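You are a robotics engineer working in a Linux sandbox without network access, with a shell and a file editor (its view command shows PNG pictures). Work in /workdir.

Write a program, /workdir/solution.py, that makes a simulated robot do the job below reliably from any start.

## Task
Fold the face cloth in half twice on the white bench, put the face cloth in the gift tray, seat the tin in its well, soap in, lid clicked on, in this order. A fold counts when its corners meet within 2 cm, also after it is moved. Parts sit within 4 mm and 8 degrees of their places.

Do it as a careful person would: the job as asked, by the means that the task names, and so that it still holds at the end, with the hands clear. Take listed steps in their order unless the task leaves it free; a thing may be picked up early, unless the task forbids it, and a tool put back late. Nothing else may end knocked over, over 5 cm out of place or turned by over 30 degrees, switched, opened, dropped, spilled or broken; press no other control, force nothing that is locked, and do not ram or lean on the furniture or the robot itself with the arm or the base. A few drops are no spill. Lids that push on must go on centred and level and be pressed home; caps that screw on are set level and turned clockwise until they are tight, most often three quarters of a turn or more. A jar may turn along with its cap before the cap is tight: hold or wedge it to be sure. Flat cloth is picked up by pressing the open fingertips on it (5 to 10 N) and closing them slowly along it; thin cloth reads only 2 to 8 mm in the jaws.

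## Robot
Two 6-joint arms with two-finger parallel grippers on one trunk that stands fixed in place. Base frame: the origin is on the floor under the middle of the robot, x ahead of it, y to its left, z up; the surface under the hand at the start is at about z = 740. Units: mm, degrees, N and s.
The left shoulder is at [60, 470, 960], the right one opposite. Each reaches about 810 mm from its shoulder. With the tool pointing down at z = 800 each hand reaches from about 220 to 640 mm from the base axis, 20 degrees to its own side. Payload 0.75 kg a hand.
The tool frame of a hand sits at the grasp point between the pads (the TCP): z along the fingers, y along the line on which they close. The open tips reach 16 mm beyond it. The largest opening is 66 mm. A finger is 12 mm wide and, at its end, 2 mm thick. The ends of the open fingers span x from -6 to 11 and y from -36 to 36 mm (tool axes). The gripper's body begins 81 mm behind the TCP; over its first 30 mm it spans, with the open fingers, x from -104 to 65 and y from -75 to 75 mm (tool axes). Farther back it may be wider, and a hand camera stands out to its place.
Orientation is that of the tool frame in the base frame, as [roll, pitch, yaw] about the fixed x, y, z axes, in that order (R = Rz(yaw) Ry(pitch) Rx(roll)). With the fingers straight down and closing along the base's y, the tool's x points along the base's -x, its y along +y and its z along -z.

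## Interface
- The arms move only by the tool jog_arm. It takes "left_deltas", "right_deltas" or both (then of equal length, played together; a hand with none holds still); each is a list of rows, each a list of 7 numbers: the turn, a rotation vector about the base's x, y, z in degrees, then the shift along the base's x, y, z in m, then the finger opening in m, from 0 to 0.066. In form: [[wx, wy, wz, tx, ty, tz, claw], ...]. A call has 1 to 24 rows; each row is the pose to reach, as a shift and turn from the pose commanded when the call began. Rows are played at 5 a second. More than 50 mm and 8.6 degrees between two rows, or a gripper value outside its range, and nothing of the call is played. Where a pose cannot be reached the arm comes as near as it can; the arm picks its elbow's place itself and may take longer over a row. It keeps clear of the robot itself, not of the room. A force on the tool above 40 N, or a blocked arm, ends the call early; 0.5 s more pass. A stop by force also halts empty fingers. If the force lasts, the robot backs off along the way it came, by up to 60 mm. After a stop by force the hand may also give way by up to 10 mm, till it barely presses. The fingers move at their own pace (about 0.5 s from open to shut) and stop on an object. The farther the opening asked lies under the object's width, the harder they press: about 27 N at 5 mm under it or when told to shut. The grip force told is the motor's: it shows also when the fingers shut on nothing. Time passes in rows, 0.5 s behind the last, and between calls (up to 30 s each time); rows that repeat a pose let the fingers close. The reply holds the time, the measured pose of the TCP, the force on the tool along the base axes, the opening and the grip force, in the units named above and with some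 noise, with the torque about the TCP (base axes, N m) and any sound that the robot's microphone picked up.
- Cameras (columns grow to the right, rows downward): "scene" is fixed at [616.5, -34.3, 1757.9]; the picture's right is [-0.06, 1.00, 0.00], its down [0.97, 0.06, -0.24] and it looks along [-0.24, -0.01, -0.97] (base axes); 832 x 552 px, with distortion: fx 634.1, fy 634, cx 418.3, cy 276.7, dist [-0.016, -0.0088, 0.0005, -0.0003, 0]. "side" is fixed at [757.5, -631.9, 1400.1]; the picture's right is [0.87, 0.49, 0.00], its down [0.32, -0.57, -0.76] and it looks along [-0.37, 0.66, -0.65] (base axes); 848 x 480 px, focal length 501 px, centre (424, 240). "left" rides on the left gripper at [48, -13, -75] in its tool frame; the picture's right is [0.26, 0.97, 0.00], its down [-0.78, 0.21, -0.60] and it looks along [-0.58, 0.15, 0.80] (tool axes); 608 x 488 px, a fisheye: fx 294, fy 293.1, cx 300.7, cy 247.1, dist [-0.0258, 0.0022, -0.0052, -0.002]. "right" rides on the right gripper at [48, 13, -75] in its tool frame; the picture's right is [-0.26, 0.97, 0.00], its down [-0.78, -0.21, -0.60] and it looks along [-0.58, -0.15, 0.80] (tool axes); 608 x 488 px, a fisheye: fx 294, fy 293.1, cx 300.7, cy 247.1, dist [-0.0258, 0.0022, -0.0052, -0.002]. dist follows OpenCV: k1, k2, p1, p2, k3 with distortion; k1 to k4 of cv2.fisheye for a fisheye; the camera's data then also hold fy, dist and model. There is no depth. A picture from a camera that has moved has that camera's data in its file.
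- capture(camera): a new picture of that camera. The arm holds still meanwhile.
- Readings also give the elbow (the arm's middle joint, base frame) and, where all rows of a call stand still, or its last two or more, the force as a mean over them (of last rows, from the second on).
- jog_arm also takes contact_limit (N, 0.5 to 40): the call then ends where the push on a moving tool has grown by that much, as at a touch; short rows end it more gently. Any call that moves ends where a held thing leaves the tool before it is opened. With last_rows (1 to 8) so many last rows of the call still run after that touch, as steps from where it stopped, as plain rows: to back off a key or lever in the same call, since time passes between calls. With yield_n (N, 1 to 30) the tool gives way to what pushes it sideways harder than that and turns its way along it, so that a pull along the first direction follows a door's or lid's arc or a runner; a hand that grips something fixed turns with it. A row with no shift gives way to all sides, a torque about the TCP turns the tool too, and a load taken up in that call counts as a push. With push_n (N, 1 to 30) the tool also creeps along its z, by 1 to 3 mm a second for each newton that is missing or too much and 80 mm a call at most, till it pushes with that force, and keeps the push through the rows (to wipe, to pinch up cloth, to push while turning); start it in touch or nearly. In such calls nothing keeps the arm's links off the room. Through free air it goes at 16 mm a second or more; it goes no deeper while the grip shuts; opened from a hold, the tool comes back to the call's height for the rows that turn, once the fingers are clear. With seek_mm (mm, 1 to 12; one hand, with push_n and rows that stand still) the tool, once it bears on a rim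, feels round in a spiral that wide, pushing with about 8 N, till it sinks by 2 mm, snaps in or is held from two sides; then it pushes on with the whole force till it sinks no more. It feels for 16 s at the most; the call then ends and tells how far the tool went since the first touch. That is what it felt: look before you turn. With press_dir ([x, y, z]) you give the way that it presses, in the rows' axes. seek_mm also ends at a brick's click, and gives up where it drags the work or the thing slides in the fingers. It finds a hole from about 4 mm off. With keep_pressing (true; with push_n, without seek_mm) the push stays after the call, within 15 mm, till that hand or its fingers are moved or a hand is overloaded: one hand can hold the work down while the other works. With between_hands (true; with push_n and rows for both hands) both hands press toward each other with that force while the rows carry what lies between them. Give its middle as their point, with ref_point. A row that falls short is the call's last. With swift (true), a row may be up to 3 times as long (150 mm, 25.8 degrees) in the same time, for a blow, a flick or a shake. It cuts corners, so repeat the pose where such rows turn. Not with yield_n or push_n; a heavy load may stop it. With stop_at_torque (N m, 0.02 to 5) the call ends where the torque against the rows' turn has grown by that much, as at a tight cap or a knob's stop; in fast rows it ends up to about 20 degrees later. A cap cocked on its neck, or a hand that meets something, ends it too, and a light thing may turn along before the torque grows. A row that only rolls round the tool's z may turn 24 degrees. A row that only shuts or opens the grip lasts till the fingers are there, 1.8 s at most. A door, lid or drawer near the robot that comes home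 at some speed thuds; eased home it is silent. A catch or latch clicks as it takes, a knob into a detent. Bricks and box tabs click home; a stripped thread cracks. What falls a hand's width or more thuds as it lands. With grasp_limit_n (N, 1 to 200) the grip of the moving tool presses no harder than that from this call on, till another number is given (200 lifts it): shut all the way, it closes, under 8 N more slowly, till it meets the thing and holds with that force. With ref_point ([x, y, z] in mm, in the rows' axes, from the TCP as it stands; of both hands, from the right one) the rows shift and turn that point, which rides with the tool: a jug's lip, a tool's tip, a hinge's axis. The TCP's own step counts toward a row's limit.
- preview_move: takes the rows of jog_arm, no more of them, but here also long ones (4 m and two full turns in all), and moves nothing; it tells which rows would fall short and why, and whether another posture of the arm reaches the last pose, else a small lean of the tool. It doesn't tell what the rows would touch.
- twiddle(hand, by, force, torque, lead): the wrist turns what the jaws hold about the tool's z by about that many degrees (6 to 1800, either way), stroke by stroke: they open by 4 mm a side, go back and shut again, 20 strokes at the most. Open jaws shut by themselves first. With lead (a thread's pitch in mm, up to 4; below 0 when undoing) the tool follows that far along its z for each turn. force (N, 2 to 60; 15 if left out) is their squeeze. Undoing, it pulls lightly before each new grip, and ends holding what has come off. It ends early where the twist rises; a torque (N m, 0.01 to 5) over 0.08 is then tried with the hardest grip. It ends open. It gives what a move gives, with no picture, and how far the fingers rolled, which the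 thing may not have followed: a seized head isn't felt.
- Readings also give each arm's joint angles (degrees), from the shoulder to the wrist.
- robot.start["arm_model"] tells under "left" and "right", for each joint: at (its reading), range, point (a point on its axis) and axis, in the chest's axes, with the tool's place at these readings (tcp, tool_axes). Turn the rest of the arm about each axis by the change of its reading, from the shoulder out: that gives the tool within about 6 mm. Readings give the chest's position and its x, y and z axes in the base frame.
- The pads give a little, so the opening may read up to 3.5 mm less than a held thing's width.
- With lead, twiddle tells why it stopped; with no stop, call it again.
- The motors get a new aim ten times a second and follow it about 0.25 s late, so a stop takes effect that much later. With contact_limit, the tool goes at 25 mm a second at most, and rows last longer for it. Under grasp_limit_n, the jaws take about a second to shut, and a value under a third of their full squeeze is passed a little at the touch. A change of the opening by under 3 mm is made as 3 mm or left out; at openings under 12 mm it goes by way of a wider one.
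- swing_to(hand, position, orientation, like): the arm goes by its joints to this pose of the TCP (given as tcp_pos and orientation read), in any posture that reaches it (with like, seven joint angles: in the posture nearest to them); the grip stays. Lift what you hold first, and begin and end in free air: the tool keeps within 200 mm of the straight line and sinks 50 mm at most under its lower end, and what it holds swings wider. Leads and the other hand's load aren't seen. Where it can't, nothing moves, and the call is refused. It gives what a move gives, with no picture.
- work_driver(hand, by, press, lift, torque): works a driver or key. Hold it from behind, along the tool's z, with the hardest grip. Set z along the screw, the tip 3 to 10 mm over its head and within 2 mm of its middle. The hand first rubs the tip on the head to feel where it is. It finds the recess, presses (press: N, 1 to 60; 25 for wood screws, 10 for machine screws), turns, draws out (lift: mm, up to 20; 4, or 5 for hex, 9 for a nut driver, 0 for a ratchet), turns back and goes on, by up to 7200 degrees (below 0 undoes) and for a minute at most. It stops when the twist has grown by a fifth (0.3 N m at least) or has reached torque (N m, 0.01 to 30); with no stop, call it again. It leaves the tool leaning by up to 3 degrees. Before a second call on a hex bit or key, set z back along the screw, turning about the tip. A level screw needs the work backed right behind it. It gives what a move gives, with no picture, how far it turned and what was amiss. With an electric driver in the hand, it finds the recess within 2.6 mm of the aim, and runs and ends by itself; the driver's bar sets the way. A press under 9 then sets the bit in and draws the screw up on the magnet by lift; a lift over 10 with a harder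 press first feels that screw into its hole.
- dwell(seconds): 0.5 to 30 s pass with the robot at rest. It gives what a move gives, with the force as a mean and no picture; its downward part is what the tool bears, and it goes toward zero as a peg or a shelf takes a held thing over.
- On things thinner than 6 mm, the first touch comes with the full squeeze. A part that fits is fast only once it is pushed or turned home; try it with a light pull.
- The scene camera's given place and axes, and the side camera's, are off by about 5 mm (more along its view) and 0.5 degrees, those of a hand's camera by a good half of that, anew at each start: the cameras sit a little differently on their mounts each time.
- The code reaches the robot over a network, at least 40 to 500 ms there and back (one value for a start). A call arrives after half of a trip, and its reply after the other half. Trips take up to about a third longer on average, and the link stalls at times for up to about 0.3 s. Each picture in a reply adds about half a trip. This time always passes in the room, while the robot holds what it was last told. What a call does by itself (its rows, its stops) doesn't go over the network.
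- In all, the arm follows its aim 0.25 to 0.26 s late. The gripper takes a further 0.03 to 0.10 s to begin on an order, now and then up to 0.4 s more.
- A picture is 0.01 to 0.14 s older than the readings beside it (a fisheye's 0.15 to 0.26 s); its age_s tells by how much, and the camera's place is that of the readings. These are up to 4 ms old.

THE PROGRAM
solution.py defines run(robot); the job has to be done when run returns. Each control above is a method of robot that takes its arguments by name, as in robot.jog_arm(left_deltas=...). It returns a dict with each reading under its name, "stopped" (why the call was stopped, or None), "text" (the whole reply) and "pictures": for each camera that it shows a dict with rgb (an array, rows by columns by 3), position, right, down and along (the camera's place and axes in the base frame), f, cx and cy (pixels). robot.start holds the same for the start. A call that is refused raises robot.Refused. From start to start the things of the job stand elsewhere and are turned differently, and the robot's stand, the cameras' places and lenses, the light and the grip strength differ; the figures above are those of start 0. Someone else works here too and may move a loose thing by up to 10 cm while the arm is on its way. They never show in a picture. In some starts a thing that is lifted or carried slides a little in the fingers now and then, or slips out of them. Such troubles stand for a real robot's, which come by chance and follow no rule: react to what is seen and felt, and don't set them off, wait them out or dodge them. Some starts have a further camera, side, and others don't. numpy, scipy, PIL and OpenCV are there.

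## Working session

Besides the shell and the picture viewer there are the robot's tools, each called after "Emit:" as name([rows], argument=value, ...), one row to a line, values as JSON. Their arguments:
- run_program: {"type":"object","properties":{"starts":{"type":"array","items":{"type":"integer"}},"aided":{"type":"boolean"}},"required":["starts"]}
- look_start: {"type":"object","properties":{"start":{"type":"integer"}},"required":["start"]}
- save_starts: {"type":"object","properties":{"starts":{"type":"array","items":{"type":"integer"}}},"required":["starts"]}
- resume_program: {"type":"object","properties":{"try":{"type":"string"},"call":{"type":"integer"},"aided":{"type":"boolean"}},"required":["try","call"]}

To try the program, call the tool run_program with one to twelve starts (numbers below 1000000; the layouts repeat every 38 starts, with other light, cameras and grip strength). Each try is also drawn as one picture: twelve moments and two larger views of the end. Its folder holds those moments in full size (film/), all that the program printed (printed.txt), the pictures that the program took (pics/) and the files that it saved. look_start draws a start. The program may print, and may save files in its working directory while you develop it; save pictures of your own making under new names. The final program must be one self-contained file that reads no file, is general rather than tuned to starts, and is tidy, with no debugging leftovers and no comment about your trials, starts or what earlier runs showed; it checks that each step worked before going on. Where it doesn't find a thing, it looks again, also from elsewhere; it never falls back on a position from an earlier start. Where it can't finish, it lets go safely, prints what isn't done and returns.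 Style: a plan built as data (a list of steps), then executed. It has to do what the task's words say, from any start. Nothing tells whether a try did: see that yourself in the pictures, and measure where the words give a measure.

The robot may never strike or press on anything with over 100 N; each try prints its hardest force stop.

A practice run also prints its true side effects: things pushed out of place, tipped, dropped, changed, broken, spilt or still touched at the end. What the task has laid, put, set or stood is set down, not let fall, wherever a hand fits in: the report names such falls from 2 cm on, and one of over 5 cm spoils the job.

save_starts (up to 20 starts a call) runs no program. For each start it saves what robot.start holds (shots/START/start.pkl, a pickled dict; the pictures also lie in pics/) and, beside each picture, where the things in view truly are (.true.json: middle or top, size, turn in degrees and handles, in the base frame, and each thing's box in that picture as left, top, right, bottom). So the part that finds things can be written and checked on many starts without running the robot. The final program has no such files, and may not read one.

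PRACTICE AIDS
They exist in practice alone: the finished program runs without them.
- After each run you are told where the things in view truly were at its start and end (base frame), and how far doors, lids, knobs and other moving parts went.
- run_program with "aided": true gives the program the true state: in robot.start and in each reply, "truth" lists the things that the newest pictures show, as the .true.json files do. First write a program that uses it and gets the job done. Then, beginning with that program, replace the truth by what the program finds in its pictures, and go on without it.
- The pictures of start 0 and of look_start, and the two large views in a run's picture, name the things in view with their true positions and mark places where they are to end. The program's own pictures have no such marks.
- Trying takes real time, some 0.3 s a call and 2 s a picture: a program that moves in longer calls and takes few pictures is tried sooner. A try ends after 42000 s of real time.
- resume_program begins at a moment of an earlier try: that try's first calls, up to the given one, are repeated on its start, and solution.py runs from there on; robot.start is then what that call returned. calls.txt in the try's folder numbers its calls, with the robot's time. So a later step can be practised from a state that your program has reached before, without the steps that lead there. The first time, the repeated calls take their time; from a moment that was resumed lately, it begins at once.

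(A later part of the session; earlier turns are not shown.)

```bash
cd /workdir; cat src/h_pack.py src/y_plan.py src/d_cloth.py dev/x19.py dev/hooks.py
```

```text
# ---------------------------------------------------------------- packing the tin

CARRY_HEIGHT = 46.0   # of a part's foot above the bench


def righting(pose):
    """The least turn that stands the pose's z axis upright."""
    return turn(unit(np.cross(pose[:3, 2], UP) + 1e-12) * tilt_of(pose))


def lean_of(pose):
    return 180 - tilt_of(pose)


def facing(pose):
    return azimuth_of(pose[:3, 1]) - 90


def hull_of(part, pose):
    ring = circle(part.radius + 1.5, 1.0, count=12).points
    return place(pose, np.vstack([ring, ring - UP * (part.height + 2)]))


def well_point(job, height):
    return level(place(job.tray, (WELL_X, 0, 0)), BENCH + height)


def well_azimuth(job):
    """The way the left hand faces at the well."""
    square = azimuth_of(job.tray[:3, 0]) + 90
    return square + np.clip(wrapped(job.rig.left.toward(well_point(job, 0)) - square), -45, 45)


def grasp_pose(arm, part, pose, azimuth, lean):
    """The hand tilts with the part. Where it cannot, it only rolls with it."""
    tilt, ahead = -turn_vector(righting(pose)), heading(azimuth)
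    tilted, rolled = (frame(pose[:3, 3], turn(each)) @ tool_pose(-UP * part.depth, azimuth, lean, point=FINGERTIPS)
                      for each in (tilt, ahead * (tilt @ ahead)))
    return tilted if arm.reaches(tilted) and lean_of(tilted) < max(lean + 5, 42) else rolled


def holding(held, top, azimuth):
    """The tool pose that has the held part upright with its top at this point."""
    rotation = righting(held)
    rotation = turn(UP * (azimuth - facing(rotation))) @ rotation
    return frame(top - rotation @ held[:3, 3], rotation)


def best_azimuth(job, part, pose, lean, obstacles):
    """The way to face a part that suits the arm's joints and leaves the fingers room."""
    arm = job.rig.left

    def merit(swing):
        grasp = grasp_pose(arm, part, pose, arm.toward(pose[:3, 3]) + swing, lean)
        fingers = place(grasp, [(5, side * 37, z) for side in (-1, 1) for z in (16, 0)])
        room = np.linalg.norm(obstacles[:, None, :2] - fingers[:, :2], axis=2).min()
        return min(arm.margin([moved(grasp, UP * 90), grasp]), 18) + 2 * min(room, 14) - abs(swing) / 15

    return arm.toward(pose[:3, 3]) + max(range(-100, 101, 20), key=merit)


def likely_spots(job, part, scene):
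    """Where the part may be: where it was let go, where the scene camera sees its like, and what a look along the bench shows."""
    if part.name in job.let_go_at:
        yield level(job.let_go_at.pop(part.name), BENCH + part.height + 3)
    for spot in spots(scene, part, Chart(BENCH + part.height + 3, 2.0), 5, 40):
        yield spot
    for y in np.arange(-140, 281, 140) + job.tray[1, 3]:
        target = np.array([job.near_edge + 90, y, BENCH + part.height + 3])
        job.rig.follow({"left": [job.aim("left", target, 190)]}, step=44, opening=OPEN, hold=2)
        yield from spots(job.rig.look("left"), part, Chart.around(target, 170, 1.5), 2, 40)


def spot_part(job, part):
    """Finds a part from afar and makes sure of it from above. Returns its pose and the hand's azimuth and lean for it."""
    rig, arm = job.rig, job.rig.left
    job.park()
    scene = rig.look("scene")
    update_tray(job, scene)
    lean = 3 + arm.least_lean(lambda lean: [tool_pose(well_point(job, height), well_azimuth(job), lean, point=FINGERTIPS)
                                            for height in (15, 90)], 15)
    others = [spot for each in (SOAP, LID) if each is not part
              for spot in spots(scene, each, Chart(BENCH + each.height + 3, 2.0), 1)]
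    walls = place(job.tray, np.vstack([edge.points for edge in tray_edges(UP)[5:]]))
    obstacles = np.vstack([walls] + [circle(LID.radius, 0).points + spot for spot in others])
    for spot in likely_spots(job, part, scene):
        note("spot", spot)
        if spot[0] < job.near_edge or part is TIN and any(np.linalg.norm((spot - other)[:2]) < 25 for other in others):
            continue
        above = moved(grasp_pose(arm, part, frame(spot), best_azimuth(job, part, frame(spot), lean, obstacles), lean), UP * 85)
        if arm.margin([above]) < -20:
            continue
        rig.follow({"left": [above]}, step=44, opening=OPEN, hold=2)
        fit = find_part(rig.look("left"), part, spot, 60, (0, 10, 20, 30) if over_tray(job, spot, 30) else (0,))
        probe(job, "spot", (part.name, fit))
        if fit:
            return fit.pose, best_azimuth(job, part, fit.pose, lean, obstacles), lean
    raise Trouble("the %s was not found" % part.name)


def fetch(job, part):
    """Picks a part up with the lean that the hand needs at the well. Returns its pose in the tool frame."""
    rig, arm = job.rig, job.rig.left
    pose, azimuth, lean = spot_part(job, part)
    grasp = grasp_pose(arm, part, pose, azimuth, lean)
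    if arm.margin([moved(grasp, UP * 65), grasp]) < -20:
        raise Trouble("the %s is out of reach" % part.name)
    rig.follow({"left": [moved(grasp, UP * 65)]})
    for _ in range(3):
        rig.settle("left", moved(grasp, pose[:3, 2] * (part.depth + 9)), within=1.5, tries=3)
        fit = fit_part(rig.look("left"), part, pose, 0.7)
        probe(job, "hover", (part.name, fit))
        if fit.support < 0.5:
            raise Trouble("the %s has moved" % part.name)
        pose, before = fit.pose, pose
        grasp = grasp_pose(arm, part, pose, azimuth, lean)
        if np.linalg.norm(pose[:3, 3] - before[:3, 3]) < 2.5:
            break
    rig.follow({"left": [grasp]}, step=6, hold=1)
    rig.grip(["left"], 0, grasp_limit_n=part.squeeze)
    probe(job, "gripped", (part.name, Fit(pose, 1, 1)))
    if not holds(arm, part):
        raise Trouble("the %s was missed" % part.name)
    held = inverse(arm.pose) @ pose
    job.way_down = {"left": [moved(grasp, UP * CARRY_HEIGHT), grasp]}
    if abs(lean_of(inverse(pose) @ grasp) - lean) > 4:
        lay_aside(job, part, held)
        raise Trouble("the %s lay askew and has been set down" % part.name)
    return held


def lay_aside(job, part, held):
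    """Sets a part down just as it is held, on the free bench beside the tray, where it comes to stand upright."""
    rig, arm = job.rig, job.rig.left
    spot, top = place(job.tray, (TRAY_HALF[0] + 60, 10 - TRAY_HALF[1], 0)), place(arm.pose, held[:3, 3])
    above_bench = hull_of(part, arm.pose @ held)[:, 2].min() - BENCH
    down = nudged(arm.pose, np.r_[level(spot - top, -above_bench), UP * (arm.toward(spot) - facing(arm.pose))], top)
    lifted = moved(arm.pose, UP * max(22, CARRY_HEIGHT - above_bench))
    rig.follow({"left": [lifted, moved(down, UP * CARRY_HEIGHT), down]}, step=14, hold=2)
    job.way_down, job.let_go_at[part.name] = {}, spot


def holds(arm, part):
    return abs(arm.width + 1 - 2 * part.radius) < 5


def in_hand(job, view, part, held):
    """Where the part now sits in the fingers. The view is masked where the part covers it."""
    arm = job.rig.left
    for doubt in (0.6, 1.8):
        fit = fit_part(view, part, arm.pose @ held, doubt)
        probe(job, "held", (part.name, fit))
        if fit.support > 0.6 and holds(arm, part):
            view.hide(hull_of(part, fit.pose))
            return inverse(arm.pose) @ fit.pose
    raise Trouble("the %s has slipped" % part.name)


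def sight_mouth(job, view, part):
    """The middle of the mouth that the part goes to, from a close view, or None if the tray is not where it was."""
    tray = fit_tray([view], job.tray, [4, 4, 1.5, 0.5, 0.5, 1.5], well_point(job, BLOCK_HEIGHT))
    mouth = fit_shape([view], part.mouth_edges, tray.pose @ frame((WELL_X, 0, part.mouth)), [0.7, 0.7, 0.3, 0.01, 0.01, 0.01], (5, 3, 2))
    probe(job, "well", (tray, mouth))
    if tray.support < 0.6 or mouth.support < 0.5:
        return None
    job.tray = upright(tray.pose)
    return mouth.pose[:3, 3]


def above_well(job, part, held):
    pose = holding(held, well_point(job, max(part.mouth + 24, CARRY_HEIGHT) + part.height), well_azimuth(job))
    if not job.rig.left.reaches(pose, -6):
        raise Trouble("the well is out of reach with this hold")
    return pose


def beside_well(job, part, held):
    point = place(job.tray, (WELL_X - 20, -TRAY_HALF[1] - 40, 0))
    return holding(held, level(point, BENCH + CARRY_HEIGHT + part.height), well_azimuth(job))


def foot_of(job, part, held):
    return job.rig.left.pose @ held @ frame(-UP * part.height)


def bring_to_well(job, part, held):
    """Lifts the part and carries it round the cloth."""
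    rig, arm = job.rig, job.rig.left
    top = place(arm.pose, held[:3, 3])
    lifted = holding(held, level(top, max(BENCH + CARRY_HEIGHT + part.height, top[2] + 22)), facing(arm.pose))
    rig.follow({"left": [lifted]}, step=14, hold=1)
    detour = [] if over_tray(job, top) else [beside_well(job, part, held)]
    rig.follow({"left": detour + [above_well(job, part, held)]}, step=26, hold=2)


def centre(job, part, held):
    """Centres the part just above the mouth. Returns the hold and the mouth's middle, or None for it if the tray has moved."""
    rig = job.rig
    view = rig.look("left")
    held = in_hand(job, view, part, held)
    mouth = sight_mouth(job, view, part)
    for tolerance in () if mouth is None else (0.75, 0.9, 1.3, 2.2):
        rig.settle("left", holding(held, mouth + UP * (part.height + 5), well_azimuth(job)), within=tolerance)
        view = rig.look("left")
        held = in_hand(job, view, part, held)
        tray = fit_shape([view], tray_edges, job.tray, [2, 2, 1.5, 0.5, 0.5, 0.5], (8, 5, 3, 2), mouth)
        foot = foot_of(job, part, held)
        note("miss", foot[:3, 3] - mouth, tilt_of(foot), "tray", tray.support, place(tray.pose, (WELL_X, 0, part.mouth)) - mouth)
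        if tray.support < 0.55 or np.linalg.norm(place(tray.pose, (WELL_X, 0, part.mouth)) - mouth) > 3.5:
            break
        if np.hypot(*(foot[:2, 3] - mouth[:2])) < tolerance and tilt_of(foot) < 2.5:
            return held, mouth
    return held, None


def lower(job, part, held, mouth, depth):
    """Takes the part's foot this deep past the mouth, and returns how deep it got."""
    job.rig.sink("left", foot_of(job, part, held)[2, 3] - mouth[2] + depth)
    note("short", foot_of(job, part, held)[2, 3] - mouth[2] + depth)
    return mouth[2] - foot_of(job, part, held)[2, 3]


def feel_in(job, part, held, mouth):
    """Feels for the way in where the part has landed on the rim, and returns how deep it got."""
    arm = job.rig.left
    direction = unit(-UP - 0.13 * heading(arm.toward(mouth)))
    job.rig.grip(["left"], 0, 6, push_n=5, press_dir=direction.tolist(), seek_mm=3.5)
    note("sought", mouth[2] - foot_of(job, part, held)[2, 3])
    return mouth[2] - foot_of(job, part, held)[2, 3]


def put_in(job, part, enter):
    """Fetches a part and lets it go once enter(held, mouth) has got it in."""
    rig, arm, held = job.rig, job.rig.left, fetch(job, part)
    try:
        bring_to_well(job, part, held)
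        for _ in range(6):
            held, mouth = centre(job, part, held)
            if mouth is not None and enter(held, mouth):
                break
            rig.follow({"left": [moved(arm.pose, UP * 22)]}, step=5, hold=1)
            if mouth is None:
                rig.follow({"left": [beside_well(job, part, held)]}, step=26, hold=1)
                update_tray(job, rig.look("scene"))
            rig.follow({"left": [above_well(job, part, held)]}, step=26, hold=2)
        else:
            raise Trouble("the %s does not go in" % part.name)
    finally:
        job.let_go_at[part.name] = place(arm.pose, held[:3, 3])
    job.way_down = {}
    rig.grip(["left"], min(2 * part.radius + 7, OPEN), 3)
    probe(job, "opened", (part.name, None))
    rig.follow({"left": [moved(arm.pose, UP * 22)]}, step=7)


def view_well(job):
    """A close view of the well, and the pose that the top of the seated tin has in it."""
    rig = job.rig
    for _ in range(3):
        rig.follow({"left": [reaching(rig.left, well_point(job, 80), well_azimuth(job), 20)]}, opening=OPEN, hold=2)
        view = rig.look("left")
        tray = fit_tray([view], job.tray, [4, 4, 1.5, 0.5, 0.5, 1.5], well_point(job, BLOCK_HEIGHT))
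        if tray.support > 0.55:
            return view, tray.pose @ frame((WELL_X, 0, TIN_TOP))
        job.park()
        update_tray(job, rig.look("scene"))
    raise Trouble("the well was not found")


def rim_in_place(view, seat):
    rim = fit_shape([view], rim_edges, seat, [1, 1, 2, 2, 2, 0.01], (6, 4, 3, 2))
    note("rim", rim.support, rim.pose[:3, 3] - seat[:3, 3], tilt_of(rim.pose))
    return rim.support > 0.6 and np.linalg.norm(rim.pose[:3, 3] - seat[:3, 3]) < 3.5 and tilt_of(rim.pose) < 5


def lid_on_tin(job):
    """The lid's pose, and how much higher it is than when clicked on. None where it has not gone over the tin's rim."""
    view, seat = view_well(job)
    home = place(seat, UP * LID_RISE)
    fit = find_part(view, LID, home, 20, (0, 7))
    probe(job, "seated", ("lid", fit))
    if fit is None:
        return None
    job.let_go_at[LID.name] = fit.pose[:3, 3]
    off = place(fit.pose, -UP * LID.height) - (home - UP * LID.height)
    note("lid", off, tilt_of(fit.pose))
    return (fit.pose, off[2]) if np.hypot(*off[:2]) < 4.2 and off[2] < 6 else None


def seat_tin(job):
    def enter(held, mouth):
        return lower(job, TIN, held, mouth, BLOCK_HEIGHT - TRAY_FLOOR + 1) > 6.5 or feel_in(job, TIN, held, mouth) > 6.5
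    put_in(job, TIN, enter)


def tin_is_seated(job):
    return rim_in_place(*view_well(job))


def add_soap(job):
    """Sinks the soap into the tin until the fingertips are just above the rim."""
    def enter(held, mouth):
        return lower(job, SOAP, held, mouth, job.rig.left.tips[2] - foot_of(job, SOAP, held)[2, 3] - 3) > 4
    put_in(job, SOAP, enter)


def soap_is_in(job):
    view, seat = view_well(job)
    found = spots(view, SOAP, Chart.around(seat[:3, 3], 60, 1.0), 1)
    return rim_in_place(view, seat) and any(np.linalg.norm(spot - seat[:3, 3]) < 8 for spot in found)


def set_lid(job):
    def enter(held, mouth):
        return lower(job, LID, held, mouth, 5.5) > 2.8 or feel_in(job, LID, held, mouth) > 4.5
    job.rig.sounds = ""
    put_in(job, LID, enter)


def lid_is_set(job):
    return lid_on_tin(job) is not None


def click_lid(job):
    """Presses on the middle of the lid, harder and harder until it snaps. A lid that lies askew is only nudged level."""
    rig, arm = job.rig, job.rig.left
    found = lid_on_tin(job)
    if found is None:
        raise Undone("the lid is not on the tin")
    lid = found[0]
    uphill = level(lid[2, :3], 0)
    touch = reaching(arm, place(lid, 45 * uphill) + UP * 5, well_azimuth(job), 12)
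    rig.grip(["left"], 0, grasp_limit_n=200)
    rig.settle("left", touch, within=1.5)
    rig.follow({"left": [moved(touch, -UP * 6)]}, step=2)
    for force in (19, 26, 32) if tilt_of(lid) < 5 else (8,):
        rig.press("left", force, [0] * 12)
        note("press", force, rig.sounds)
        if "snap" in rig.sounds:
            break
    rig.press("left", 1, [0] * 8)
    rig.follow({"left": [moved(arm.pose, UP * 25)]}, step=7)


def lid_has_clicked(job):
    found = lid_on_tin(job)
    return found is not None and "snap" in job.rig.sounds and tilt_of(found[0]) < 5 and found[1] < 2.5


# ---------------------------------------------------------------- the plan

Step = namedtuple("Step", "name action check tries")

PLAN = [
    Step("get to know the left arm", calibrate_left, None, 4),
    Step("get to know the right arm", calibrate_right, None, 4),
    Step("fold the cloth once", fold_away, cloth_is_halved, 4),
    Step("fold the cloth a second time", fold_across, cloth_is_quartered, 4),
    Step("lay the cloth in the tray", carry_cloth, cloth_is_in_tray, 4),
    Step("seat the tin in its well", seat_tin, tin_is_seated, 6),
    Step("put the soap in the tin", add_soap, soap_is_in, 6),
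    Step("set the lid on the tin", set_lid, lid_is_set, 6),
    Step("click the lid on", click_lid, lid_has_clicked, 4),
]


def attempt(job, step):
    """Does a step once. Returns by how many steps that has brought the job on."""
    done = True
    for function in filter(None, (step.action, step.check)):
        try:
            done = function(job) or function is step.action
        except Trouble as trouble:
            print("%s: %s" % (step.name, trouble))
            job.let_go_safely()
            if isinstance(trouble, Undone):
                return -1
            done = False
    if not done:
        print("%s: not achieved in this attempt" % step.name)
    return int(done)


def carry_out(job, plan):
    """Works through the plan for as long as each step has tries left. Returns the steps that are not done."""
    tries, index = [step.tries for step in plan], 0
    while index < len(plan) and tries[index]:
        tries[index] -= 1
        index += attempt(job, plan[index])
    return plan[index:]


def run(robot):
    job = Job(robot)
    not_done = carry_out(job, PLAN)
    job.let_go_safely()
    print("Not done: %s." % "; ".join(step.name for step in not_done) if not_done else "All done.")


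# ---------------------------------------------------------------- the cloth and the bench

def cloth_mask(view, points):
    """Which of the points the cloth covers in the view."""
    teal, green = (view.at(image, points) for image in (view.teal, view.green))
    sure = (teal > 0.12) & view.sees(points)
    if sure.sum() < 50:
        return np.zeros_like(sure)
    share = 0.5 if view.fisheye else 0.8
    return ((teal > share * np.median(teal[sure])) | (green > 0.5 * np.median(green[sure]))) & view.sees(points)


def cloth_outline(view, height=3.0):
    """Points round the largest teal patch, anticlockwise and about 1 mm apart, or None."""
    chart = Chart(BENCH + height, 1.0)
    patch = cv2.morphologyEx(cloth_mask(view, chart.points).astype(np.uint8), cv2.MORPH_OPEN, np.ones((3, 3)))
    contour = max(cv2.findContours(patch, cv2.RETR_EXTERNAL, cv2.CHAIN_APPROX_NONE)[0], key=cv2.contourArea, default=None)
    return chart.world(contour[::-1, 0]) if contour is not None and cv2.contourArea(contour) > 3000 else None


def cloth_end(view, point, outward, lanes):
    """How far beyond the point the cloth ends, on lines that lie these distances to its left. None where that is hidden."""
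    along = np.arange(-50.0, 60.0, 0.5)
    points = point + np.cross(UP, outward) * np.asarray(lanes, float)[:, None, None] + outward * along[:, None]
    cloth, bare = cloth_mask(view, points), view.sees(points) & (view.at(view.light, points) > 0.45)
    last = len(along) - 1 - np.argmax(cloth[:, ::-1], 1)
    ends = [along[k] for lane, k in enumerate(last) if k > 4 and cloth[lane, k - 4] and bare[lane, k + 8:k + 32].any()]
    return float(np.median(ends)) if len(ends) >= 3 else None


def outline_edge(outline):
    tangents = unit(np.roll(outline, -4, 0) - np.roll(outline, 4, 0) + 1e-9)
    return Edge(outline[::8], tangents[::8], "green", -1)


def area_of(outline):
    return cv2.contourArea(outline[:, :2].astype(np.float32))


def corners_of(outline, azimuth=None):
    """The near left, near right, far right and far left corner of an outline that is about square to the azimuth."""
    if azimuth is None:
        azimuth = (cv2.minAreaRect(outline[:, :2].astype(np.float32))[2] + 45) % 90 - 45
    corners = []
    for diagonal in (135, -135, -45, 45):
        index = np.argmax(outline @ heading(azimuth + diagonal))
        sides = [cv2.fitLine(outline[(index + way * np.arange(8, 40)) % len(outline), :2].astype(np.float32),
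                             cv2.DIST_HUBER, 0, 0.01, 0.01).ravel() for way in (-1, 1)]
        normals = np.array([[-side[1], side[0]] for side in sides], float)
        crossing = np.linalg.lstsq(normals, [normal @ side[2:] for normal, side in zip(normals, sides)], rcond=None)[0]
        sharp = np.linalg.norm(crossing - outline[index, :2]) < 10
        corners.append(level(crossing, outline[index, 2]) if sharp else outline[index])
    return np.array(corners)


def outer_corner(outline, outward):
    """The right-angled corner that just encloses all layers where the outline points that way."""
    axes = turn(UP * (outward - 45))
    tip = outline[np.argmax(outline @ heading(outward))]
    return axes @ (outline[np.linalg.norm(outline - tip, axis=1) < 30] @ axes).max(0)


def bench_edges(view, inside):
    """The x of the bench's near edge and the y of its right edge, given points that lie on the bench."""
    chart = Chart(BENCH, 2.0)
    light, seen = view.at(view.light, chart.points), view.sees(chart.points)
    found = []
    for axis in (0, 1):
        places = chart.points[0, :, 0] if axis == 0 else chart.points[:, 0, 1]
        before, after = (np.roll(light, shift, 1 - axis) for shift in (1, -1))
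        rise = np.clip(after - before - 0.02, 0, 0.15) * np.roll(seen, 5, 1 - axis) * (np.roll(light, -4, 1 - axis) > 0.6)
        length = rise.sum(axis) / 0.15 * chart.cell * (places < inside[:, axis].min() - 3) * (places > places[5])
        found.append(places[np.argmax(length)] if length.max() > 100 else inside[:, axis].min())
    return found


def clutter(view):
    """Points of the bench plane that are covered by something other than the cloth."""
    chart = Chart(BENCH, 3.0)
    light, yellow, teal = (view.at(image, chart.points) for image in (view.light, view.yellow, view.teal))
    near_cloth = cv2.dilate((teal > 0.1).astype(np.uint8), np.ones((7, 7))) > 0
    covered = ((light < 0.58) | (yellow > 0.08)) & ~near_cloth & view.sees(chart.points)
    return chart.points[cv2.morphologyEx(covered.astype(np.uint8), cv2.MORPH_OPEN, np.ones((2, 2))) > 0]
def experiment(job):
    prepare(job)
    left=carry_out(job,PLAN[2:7])
    if not left and layout()%4==0:
        try: lay_aside(job,LID,fetch(job,LID))
        except Trouble as e: print(e)
        job.let_go_safely(); print('aside',SPY.truth['soap tin lid']['centre'])
    left=left or carry_out(job,PLAN[7:])
    if left: print('FAILED',left[0].name)
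    job.let_go_safely(); probe(job,'end')


# ---- dev hooks
import pickle, builtins, sys, traceback, time as _time
np.set_printoptions(precision=1, suppress=True, linewidth=200)
_OUT = open('out.txt', 'w')
def note(*a): builtins.print(*a, file=_OUT, flush=True)
class Spy:
    def __init__(s, robot):
        s.robot, s.start, s.Refused, s.log, s.truth, s.time = robot, robot.start, robot.Refused, [], {}, 0
        s.take(robot.start)
    def take(s, r):
        tr = r.get('truth')
        if isinstance(tr, dict): tr = tr['things']
        for t in tr or []:
            if 'centre' in t or t['name'] == 'white bench': s.truth[t['name']] = t
        s.time = r.get('time', s.time)
    def __getattr__(s, name):
        def call(**k):
            r = getattr(s.robot, name)(**k); s.take(r)
            s.log.append((name, k, r))
            if name == 'capture': note(len(s.log), 'capture', k['camera'])
            else:
                hs = [h for h in HANDS if h + '_deltas' in k]
                note(len(s.log), name, 't', r.get('time'), {a: b for a, b in k.items() if 'deltas' not in a} or '',
                     *['%s n%d %s F%s w%s' % (h[0], len(k[h + '_deltas']), np.array(r[h + '_tcp_pos']), np.array(r[h + '_force']), r[h + '_grip_width']) for h in hs], r['stopped'] or '')
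            return r
        return call
LAYOUTS={(528, -172): 0, (504, -229): 1, (535, -55): 2, (547, -192): 3, (502, -126): 4, (569, -114): 5, (519, -187): 6, (561, -174): 7, (515, -216): 8, (456, -69): 9, (541, -204): 10, (516, -167): 11, (496, -126): 12, (450, -85): 13, (570, -78): 14, (480, -226): 15, (510, -221): 16, (486, -248): 17, (524, -122): 18, (516, -221): 19, (559, -143): 20, (504, -21): 21, (517, -96): 22, (467, -146): 23, (525, -134): 24, (550, -177): 25, (521, -64): 26, (471, -132): 27, (498, -128): 28, (501, -223): 29, (464, -2): 30, (434, -138): 31, (486, -108): 32, (501, -93): 33, (495, -196): 34, (539, -171): 35, (533, -148): 36, (532, -252): 37}
def layout():
    c=[t for t in (SPY.start['truth']['things'] if isinstance(SPY.start['truth'],dict) else SPY.start['truth']) if t['name']=='face cloth'][0]['centre']
    return LAYOUTS[min(LAYOUTS,key=lambda k:abs(k[0]-c[0])+abs(k[1]-c[1]))]
def run(robot):
    global SPY
    SPY = Spy(robot); job = Job(SPY); SPY.job = job; SPY.extra = {}
    try: experiment(job)
    except Exception: builtins.print(traceback.format_exc().split('\n')[-2][-200:]); note(traceback.format_exc())
    finally:
        for e in SPY.log:
            for p in e[2].get('pictures', {}).values(): p.pop('rgb', None)
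        cal = {h: (a.offsets, a.shift, a.mount) for h, a in job.rig.arms.items()}
        st = {**SPY.start, "pictures": {c: {k: v for k, v in p.items() if k != "rgb"} for c, p in SPY.start["pictures"].items()}}
        pickle.dump(dict(start=st, log=SPY.log, cal=cal, fixed=job.rig.fixed, tray=job.tray, extra=SPY.extra), open('log.pkl', 'wb'))
def prepare(job):
    calibrate_left(job); t=SPY.truth['gift tray']; SPY.W=job.tray@inverse(frame(level(t['centre'],740),turn(UP*t['yaw']))); SPY.W=frame(job.tray[:3,3]-level(t['centre'],740))
    calibrate_right(job); tcorners(); note('cal',job.rig.right.offsets,job.rig.right.shift,SPY.W[:3,3])
ORDER=[]
def tcorners():
    c=np.array(SPY.truth['face cloth']['own_corners'],float)
    if not ORDER:
        a=np.degrees(np.arctan2(*(c-c.mean(0))[:,[1,0]].T)); ORDER.extend(int(np.argmin(np.abs(wrapped(a-t)))) for t in (135,-135,-45,45))
    return place(SPY.W,c[ORDER])
def I(a): return ' '.join('%d'%round(x) for x in np.ravel(a))
NAMES={'tin':'soap tin','soap':'round soap','lid':'soap tin lid'}
LOOKS={}; P={}
def probe(job,tag,data=None):
    job=SPY.job; rig=job.rig
    if tag in('spot','hover','gripped','held','well','opened','seated'):
        arm=rig.left; SPY.extra.setdefault('parts',[]).append((tag,len(SPY.log),arm.pose,arm.width,[tuple(d) if isinstance(d,Fit) else d for d in data],dict(SPY.truth)))
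        if tag=='well' or NAMES[data[0]] not in SPY.truth: return
        t=SPY.truth['gift tray']; T=SPY.W@frame(level(t['centre'],740),turn(UP*t['yaw']))
        name,f=data[:2]; t=SPY.truth[NAMES[name]]; h={'tin':28,'soap':24,'lid':13}[name]; c=place(SPY.W,t['centre'])
        note('##',tag,name,'true',c,'tilt',t['tilt'],'in tray',place(inverse(T),c+UP*h/2),'tips-top',arm.tips-c-UP*h/2,
             *(['fit-true',place(f.pose,(0,0,-h/2))-c,'tilt %.1f sup %.2f seen %.2f'%(tilt_of(f.pose),f.support,f.seen)] if f else ['nofit'])); return
    for c in LOOKS.get(tag,[]): rig.look(c)
    c=tcorners(); tips={h:a.tips for h,a in rig.arms.items()}
    SPY.extra.setdefault('probe',[]).append((tag,len(SPY.log),c,tips,{h:a.width for h,a in rig.arms.items()},data,SPY.truth['face cloth']['top_z'],dict(P),{h:a.pose for h,a in rig.arms.items()}))
    note('##',tag,c.round().tolist())
    if tag in('fold2','carried','end'): print(tag[0]+'%d'%np.linalg.norm(c[:,None,:2]-c[:,:2],axis=2).max(),end=' ')
```

```bash
cd /workdir; python3 dev/t67.py 041 fold2,touch3,under3,pinch3,lift3,hang3,down3,open3,carried 0 156 153 159 157 163; python3 dev/t68.py 041; cat dev/t67.py dev/t68.py
```

```text
153 cyc 0 {}
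   fold2      7   7   3 |  1   7   9 |  0   4  15 | 11   4  23 || lo -556 -101 221 up -504 221 w 50.4 s 11
   touch3     8   8   3 |  2   7   9 |  1   5  15 | 13   4  25 || lo  -3 -23   4 up  63  20 w 66.0 s 12
   under3    31   4   3 | 28   5   8 | 25   1  14 | 30  -2  55 || lo  35 -22   4 up  56  18 w 23.2 s 7
   pinch3    37   2   3 | 32   4   9 | 27   0  15 | 26  -2  54 || lo  38 -22   7 up  53  17 w 15.9 s 11
   lift3     58 -19  37 | 51 -20  44 | 42 -18  48 | 30 -21  83 || lo  60 -41  46 up  69  58 w 12.9 s 28
   hang3    133 -82 203 |126 -83 209 |117 -81 214 |105 -82 248 || lo 134 -104 211 up 142 223 w 12.9 s 28
   down3     40  -5  26 | 34  -6  33 | 25  -4  41 | 18  -6  75 || lo  43 -22  34 up  53  44 w 12.7 s 22
   open3     20  -1  10 | 14  -1  15 | 10   0  26 | 18   6  60 || lo  24 -21  14 up  71  63 w 66.0 s 10
   carried   -5  -8   3 |-16  -2   8 |-10   0  14 |  3   7  22 || lo  23 -20 111 up  70 159 w 66.0 s 21
156 cyc 0 {}
   fold2      6   4   3 |  1   1   8 |  0   2  14 |  9   5  21 || lo -468 -93 219 up -415 218 w 50.2 s 9
   touch3     6   4   3 |  1   1   9 |  1   3  15 | 12   4  28 || lo  -7 -22   2 up  60  17 w 66.0 s 11
   under3    26  -1   3 | 24  -1  13 | 22  -1  25 | 35   6  52 || lo  35 -21   2 up  57  17 w 23.8 s 14
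   pinch3    34  -1   7 | 32  -2  20 | 27  -1  30 | 31   5  52 || lo  42 -22   8 up  54  17 w 12.8 s 7
   lift3     54 -21  40 | 48 -21  51 | 40 -21  59 | 34 -14  82 || lo  61 -42  45 up  69  56 w 12.0 s 21
   hang3    127 -83 209 |121 -83 220 |113 -82 228 |106 -76 250 || lo 134 -104 214 up 142 226 w 12.0 s 21
   down3     39  -4  26 | 35  -3  39 | 29  -3  48 | 27   4  71 || lo  45 -26  30 up  55  40 w 12.0 s 14
   open3     26   2  13 | 17   1  23 | 12   0  31 | 15   8  48 || lo  26 -25  11 up  73  59 w 65.6 s 14
   carried  -11 -26   3 |  8   3   3 |  7   1   9 | 14   8  16 || lo  27 -23 104 up  74 152 w 65.6 s 42
157 cyc 0 {}
   fold2     20   5   3 | 10   3   8 | -1  -2  12 |  8  -6  22 || lo -453 -159 222 up -401 221 w 50.2 s 22
   touch3    20   5   3 | 11   3  10 |  0  -2  13 | 11  -6  27 || lo  -8 -22   3 up  59  18 w 65.9 s 21
   under3    26   0   3 | 31   3  10 | 28  -4  12 | 30  -5  53 || lo  33 -22   2 up  54  17 w 23.7 s 8
   pinch3    33  -3   9 | 37   2  17 | 36  -4  18 | 27  -5  52 || lo  42 -22   9 up  51  15 w  9.3 s 13
   lift3     53 -29  40 | 56 -23  49 | 53 -28  50 | 33 -29  78 || lo  63 -46  43 up  69  52 w  9.0 s 23
   hang3    124 -88 211 |126 -82 219 |124 -87 221 |104 -88 248 || lo 134 -105 213 up 140 222 w  9.0 s 23
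   down3     38  -3  28 | 41   0  37 | 37  -5  40 | 23  -7  70 || lo  47 -23  32 up  55  40 w  9.0 s 19
   open3     30   2   3 | 21   0  18 | 17  -7  22 | 16  -3  51 || lo  28 -23  13 up  75  61 w 65.6 s 15
   carried   30   3   3 |  7  -1   3 |  1  -1   7 |  9   0  20 || lo  27 -21 107 up  75 155 w 65.6 s 29
159 cyc 0 {}
   fold2      9   3   3 |  2   4   9 | -1  -3  14 |  8  -2  23 || lo -516 -80 218 up -464 218 w 50.1 s 11
   touch3     9   3   3 |  2   4  10 |  0  -3  15 | 10  -2  27 || lo  -7 -23   1 up  59  16 w 65.9 s 10
   under3    34   1   2 | 31   4  11 | 28  -3  17 | 33   0  53 || lo  34 -21   1 up  55  14 w 22.4 s 7
   pinch3    40   2   4 | 35   5  14 | 32  -4  21 | 30   0  52 || lo  40 -22   5 up  53  14 w 13.6 s 10
   lift3     60 -20  42 | 52 -16  49 | 46 -25  54 | 33 -22  81 || lo  60 -43  42 up  68  53 w 12.0 s 26
   hang3    134 -79 213 |126 -76 220 |121 -84 225 |107 -81 252 || lo 134 -103 213 up 142 224 w 12.0 s 27
   down3     40  -5  26 | 34   0  33 | 29  -8  41 | 20  -5  69 || lo  42 -24  28 up  52  38 w 12.0 s 19
   open3     22  -3   9 | 17   1  17 | 13  -8  22 | 12  -5  51 || lo  23 -23   9 up  71  57 w 65.9 s 10
   carried    4  -6   3 | -7  -1   7 | -4  -6  13 |  5  -2  23 || lo  23 -23 103 up  71 151 w 65.9 s 12
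163 cyc 0 {}
   fold2     13   4   3 |  4   2   9 | -2  -3  13 |  4  -5  23 || lo -500 -102 220 up -448 220 w 50.1 s 16
   touch3    13   3   3 |  4   2  11 | -1  -3  16 |  8  -3  27 || lo  -7 -23   4 up  59  18 w 66.0 s 15
   under3    28  -3   3 | 32   1   9 | 28  -3  15 | 32  -1  51 || lo  39 -22   4 up  60  18 w 23.7 s 5
   pinch3    36  -6   8 | 41   2  13 | 37  -3  23 | 31  -1  52 || lo  48 -22  11 up  57  18 w  9.9 s 10
   lift3     50 -26  36 | 53 -18  45 | 46 -22  53 | 29 -20  77 || lo  61 -41  45 up  67  54 w  9.0 s 24
   hang3    125 -88 205 |129 -80 213 |121 -84 221 |104 -81 245 || lo 134 -103 214 up 140 224 w  9.3 s 25
   down3     35  -7  27 | 40   1  35 | 33  -4  45 | 21  -1  71 || lo  44 -24  33 up  51  41 w  9.3 s 19
   open3     24   5   6 | 16   2  19 | 13  -3  25 |  9   0  54 || lo  23 -23  12 up  71  61 w 65.7 s 16
   carried   23   9   3 |  0   5   3 |  0   2   9 |  2   4  19 || lo  23 -24 105 up  70 154 w 65.7 s 24
[] |st|lo z touch,down,open|w|before c3 c0 c1 (xy rel c2)|dx 3 0 1|dy 3 0 1|mean|z|spread
|152.0|  2  32  13| 12  11|  1   4  -7   4  -7   0| -2  -5   3|-12  -6  -4| -1  -7|  3   7  14  23|  9  13
|153.0|  4  34  14| 16  13| -4   3 -10   3 -11   0| -4  -9  -2|-18 -12  -7| -7  -1|  3   8  14  22| 11  21
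|154.0|  2  31  10| 12  11|  1   2  -9   2  -5  -2| -4  -7   1| -5  -5  -3|  3   2|  3   6  14  22| 10  16
|155.0|  1  31  12| 13  12| -5  -2  -7   1 -13  -1|  0 -10   1| -5  -7  -2|  2   5|  3   7  13  21| 13  18
|156.0|  2  30  11| 13  12| -3  -1  -8  -4  -9  -3|-22   2   2|-33  -1  -4|  5  -3|  3   3   9  16|  9  42
|157.0|  3  32  13|  9   9| 13  10   3   9  -9   4|  8  -5   1| -8 -10  -6| 12   0|  3   3   7  20| 23  29
|158.0|  4  30  10| 13  12| -2   0 -10   2  -8  -2| -2  -5  -2|-10  -4  -4|  8  -3|  3   6  13  22| 10  15
|159.0|  1  28   9| 14  12|  1   5  -6   6  -9  -1| -1  -5   1| -9  -5  -4|  0  -4|  3   7  13  23| 12  12
|160.0|  2  34  15| 13  12|  7   0   4   3 -11  -2|-10 -14  -2| -7  -8  -5|  8   6|  3   8  12  22| 18  14
|161.0|  2  30  10| 12  11| -6  -3 -12  -3 -11  -5| -5  -9  -1|-15  -7  -5| -1  -9|  3   8  14  20| 12  23
|162.0|  2  32  11| 13  12|  5   7  -7   2  -1   1| -7  -5  -1|-11   1  -4| -3  -9|  3   8  14  21| 13  12
|163.0|  4  33  12| 10   9|  9   9   0   7  -6   2| 12  -2   4| -4  -6  -4|  6   5|  3   3   9  19| 17  25
from ld import *
load(globals())
I=lambda a:' '.join('%3d'%round(x) for x in np.ravel(a))
tags=sys.argv[2].split(','); cycles=[int(c) for c in sys.argv[3]]
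for run in sorted(glob.glob('runs/%s_*'%sys.argv[1]),key=lambda r:int(r.split('start')[1])):
    st=run.split('start')[1]
    if sys.argv[4:] and st not in sys.argv[4:]: continue
    R=Replay(run[5:]); pr=R.d['extra']['probe']; idx=[i for i,p in enumerate(pr) if p[0]=='fold2']+[len(pr)]
    for cyc,(i,j) in enumerate(zip(idx,idx[1:])):
        if cyc not in cycles: continue
        Q=pr[j-1][7]; print(st,'cyc',cyc,{k:Q[k] for k in('gap','steep','tip3','lean') if k in Q}); K=None; seen=set()
        for p in pr[i:j]:
            if p[5] is not None: K=p[5]
            if p[0] not in tags or p[0] in seen: continue
            seen.add(p[0]); c=place(inverse(K),p[2]); w=p[4]['left']; t=place(inverse(K)@p[8]['left'],[(3.5,w/2+2,16),(3.5,-w/2,16)])
            print('   %-8s'%p[0],' |'.join(I(c[k]) for k in(3,0,1,2)),'|| lo',I(t[0]),'up',I(t[1,[0,2]]),'w %4.1f'%w,'s %d'%np.linalg.norm(p[2][:,None,:2]-p[2][:,:2],axis=2).max())
from ld import *
load(globals())
I=lambda a:' '.join('%3d'%round(x) for x in np.ravel(a))
keys=sys.argv[2].split(',') if len(sys.argv)>2 else []; rows=[]
for run in sorted(glob.glob('runs/%s_*'%sys.argv[1]),key=lambda r:int(r.split('start')[1])):
    st=run.split('start')[1]
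    R=Replay(run[5:]); pr=R.d['extra'].get('probe',[]); idx=[i for i,p in enumerate(pr) if p[0]=='fold2']+[len(pr)]
    for cyc,(i,j) in enumerate(zip(idx,idx[1:])):
        Q=pr[j-1][7]; K=None; g={}
        for p in pr[i:j]:
            if p[5] is not None: K=p[5]
            w=p[4]['left']; g.setdefault(p[0],(place(inverse(K),p[2]),place(inverse(K)@p[8]['left'],[(3.5,w/2+2,16),(3.5,-w/2,16)]),w))
        if 'carried' not in g: continue
        a,b=g['fold2'][0],g['carried'][0]; sp=lambda c:np.linalg.norm(c[:,None,:2]-c[:,:2],axis=2).max()
        d=(b-b[2])-(a-a[2]); o=[3,0,1]
        rows.append((I([Q[k] for k in keys]),'%3s.%d'%(st,cyc),I([g[t][1][0,2] for t in('touch3','down3','open3')]),I([g['pinch3'][2],g['down3'][2]]),I((a-a[2])[o,:2]),I(d[o,0]),I(d[o,1]),I(b[:,:2].mean(0)),I(b[[3,0,1,2],2]),I([sp(a),sp(b)])))
print(keys,'|st|lo z touch,down,open|w|before c3 c0 c1 (xy rel c2)|dx 3 0 1|dy 3 0 1|mean|z|spread')
for r in sorted(rows): print(*r,sep='|')
```

```bash
cd /workdir; ls runs | tail -30; ls runs/041_start156 runs/041_start156/pics runs/041_start156/film; cat dev/pm.py; cat dev/t70.py
```

```text
034_start151
035_start115
036_start136
037_start115
037_start122
037_start124
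037_start125
037_start129
037_start131
037_start133
037_start136
037_start137
037_start138
037_start139
037_start151
038_start131
039_start124
040_start124
041_start152
041_start153
041_start154
041_start155
041_start156
041_start157
041_start158
041_start159
041_start160
041_start161
041_start162
041_start163
runs/041_start156:
calls.txt
film
film.png
log.pkl
out.txt
pics
printed.txt
solution.py

runs/041_start156/film:
00_0s.png
01_15s.png
02_28s.png
03_60s.png
04_75s.png
05_100s.png
06_116s.png
07_144s.png
08_171s.png
09_224s.png
10_269s.png
11_333s.png

runs/041_start156/pics:
000_left.json
000_left.png
000_right.json
000_right.png
000_scene.json
000_scene.png
000_side.json
000_side.png
002_scene.json
002_scene.png
004_left.json
004_left.png
006_left.json
006_left.png
009_left.json
009_left.png
012_scene.json
012_scene.png
013_scene.json
013_scene.png
015_right.json
015_right.png
018_right.json
018_right.png
020_right.json
020_right.png
023_scene.json
023_scene.png
028_scene.json
028_scene.png
039_scene.json
039_scene.png
045_left.json
045_left.png
046_right.json
046_right.png
050_left.json
050_left.png
051_right.json
051_right.png
056_scene.json
056_scene.png
057_scene.json
057_scene.png
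060_scene.json
060_scene.png
068_left.json
068_left.png
070_left.json
070_left.png
075_scene.json
075_scene.png
076_scene.json
076_scene.png
081_scene.json
081_scene.png
091_scene.json
091_scene.png
097_scene.json
097_scene.png
098_scene.json
098_scene.png
100_left.json
100_left.png
105_left.json
105_left.png
111_left.json
111_left.png
114_left.json
114_left.png
116_left.json
116_left.png
122_left.json
122_left.png
125_scene.json
125_scene.png
127_left.json
127_left.png
131_left.json
131_left.png
137_left.json
137_left.png
142_left.json
142_left.png
148_left.json
148_left.png
150_left.json
150_left.png
156_left.json
156_left.png
158_scene.json
158_scene.png
160_left.json
160_left.png
163_left.json
163_left.png
171_scene.json
171_scene.png
173_left.json
173_left.png
177_left.json
177_left.png
183_left.json
183_left.png
188_left.json
188_left.png
194_left.json
194_left.png
196_left.json
196_left.png
207_left.json
207_left.png
# pm.py cols width run:tag[:cam] ...   montage of the pictures taken at probes
from ld import *
import cv2
ims=[]
for a in sys.argv[3:]:
    run,tag,*cam=a.split(':'); R=Replay(run); pr=R.d['extra']['probe']
    for t in tag.split(','):
      for p in [p for p in pr if p[0]==t.rstrip('+')][:None if t[-1]=='+' else 1]:
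        n=p[1]; got=[]
        while n>0 and R.log[n-1][0]=='capture': got.insert(0,n); n-=1
        for n in got:
            c=R.log[n-1][1]['camera']
            if cam and c not in cam[0].split(','): continue
            im=R.rgb(n,c)
            if c in('scene','side'):
                G={}; load(G,'ab'); pic=R.reply(n)['pictures'][c]; v=G['View'](pic,G['stated_pose'](pic)); q=v.project(p[2].mean(0)).astype(int); r=110 if c=='side' else 130
                im=np.pad(im,((r,r),(r,r),(0,0)))[q[1]+r//5:q[1]+2*r-r//5,q[0]:q[0]+2*r]; im=cv2.resize(im,(608,488),interpolation=cv2.INTER_CUBIC)
            else: im=cv2.resize(im[20:380,80:528],(608,488))
            im=np.clip(255*(im/255.)**.8,0,255).astype(np.uint8)
            cv2.putText(im,'%s %s %s'%(run.split('start')[1],t,c),(5,22),0,.8,(255,0,0),2); ims.append(im)
grid(ims,int(sys.argv[1]),int(sys.argv[2]))
from ld import *
load(globals())
I=lambda a:' '.join('%3d'%round(x) for x in np.ravel(a))
rows=[];X=[]
for rn in sys.argv[1].split(','):
  for run in sorted(glob.glob('runs/%s_*'%rn),key=lambda r:int(r.split('start')[1])):
    d=pickle.load(open(run+'/log.pkl','rb')); pr=d['extra'].get('probe',[]); g={}
    for p in pr: g.setdefault(p[0],p)
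    if 'fold2' not in g: continue
    K=g['fold2'][5]; Ki=inverse(K); c=place(Ki,g['fold2'][2]); f1=place(Ki,g['fold1'][2]); l2=g['lift2']; dn=g['down2']; cd=place(Ki,dn[2]); tip=place(Ki,dn[3]['right'])
    l=place(Ki,l2[2]); lt=place(Ki,l2[3]['right'])
    naim=sum(p[0]=='aim2' for p in pr); aim=[p for p in pr if p[0]=='aim2'][-1]
    r=(c-c[2])[[3,0,1],:2]; X.append(r.ravel())
    rows.append((round(r[0,0]),rn,run.split('start')[1].rjust(3),I(r),'f1 c0-c3',I((f1[0]-f1[3])[:2]),'c1-c2',I((f1[1]-f1[2])[:2]),'w2 %.1f'%dn[4]['right'],'tip-c3',I(tip-cd[3]),'est-c3',I((place(Ki,aim[5][0])-cd[3])[:2]),'c2-tip',I(cd[2]-tip),'c2end-tip',I((c[2]-tip)[:2]),'z',I(c[[1,2],2]),naim))
for r in sorted(rows): print(*r[1:])
X=np.array(X); print(X.mean(0).round(1),X.std(0).round(1)); np.save('/tmp/folds.npy',X)
```

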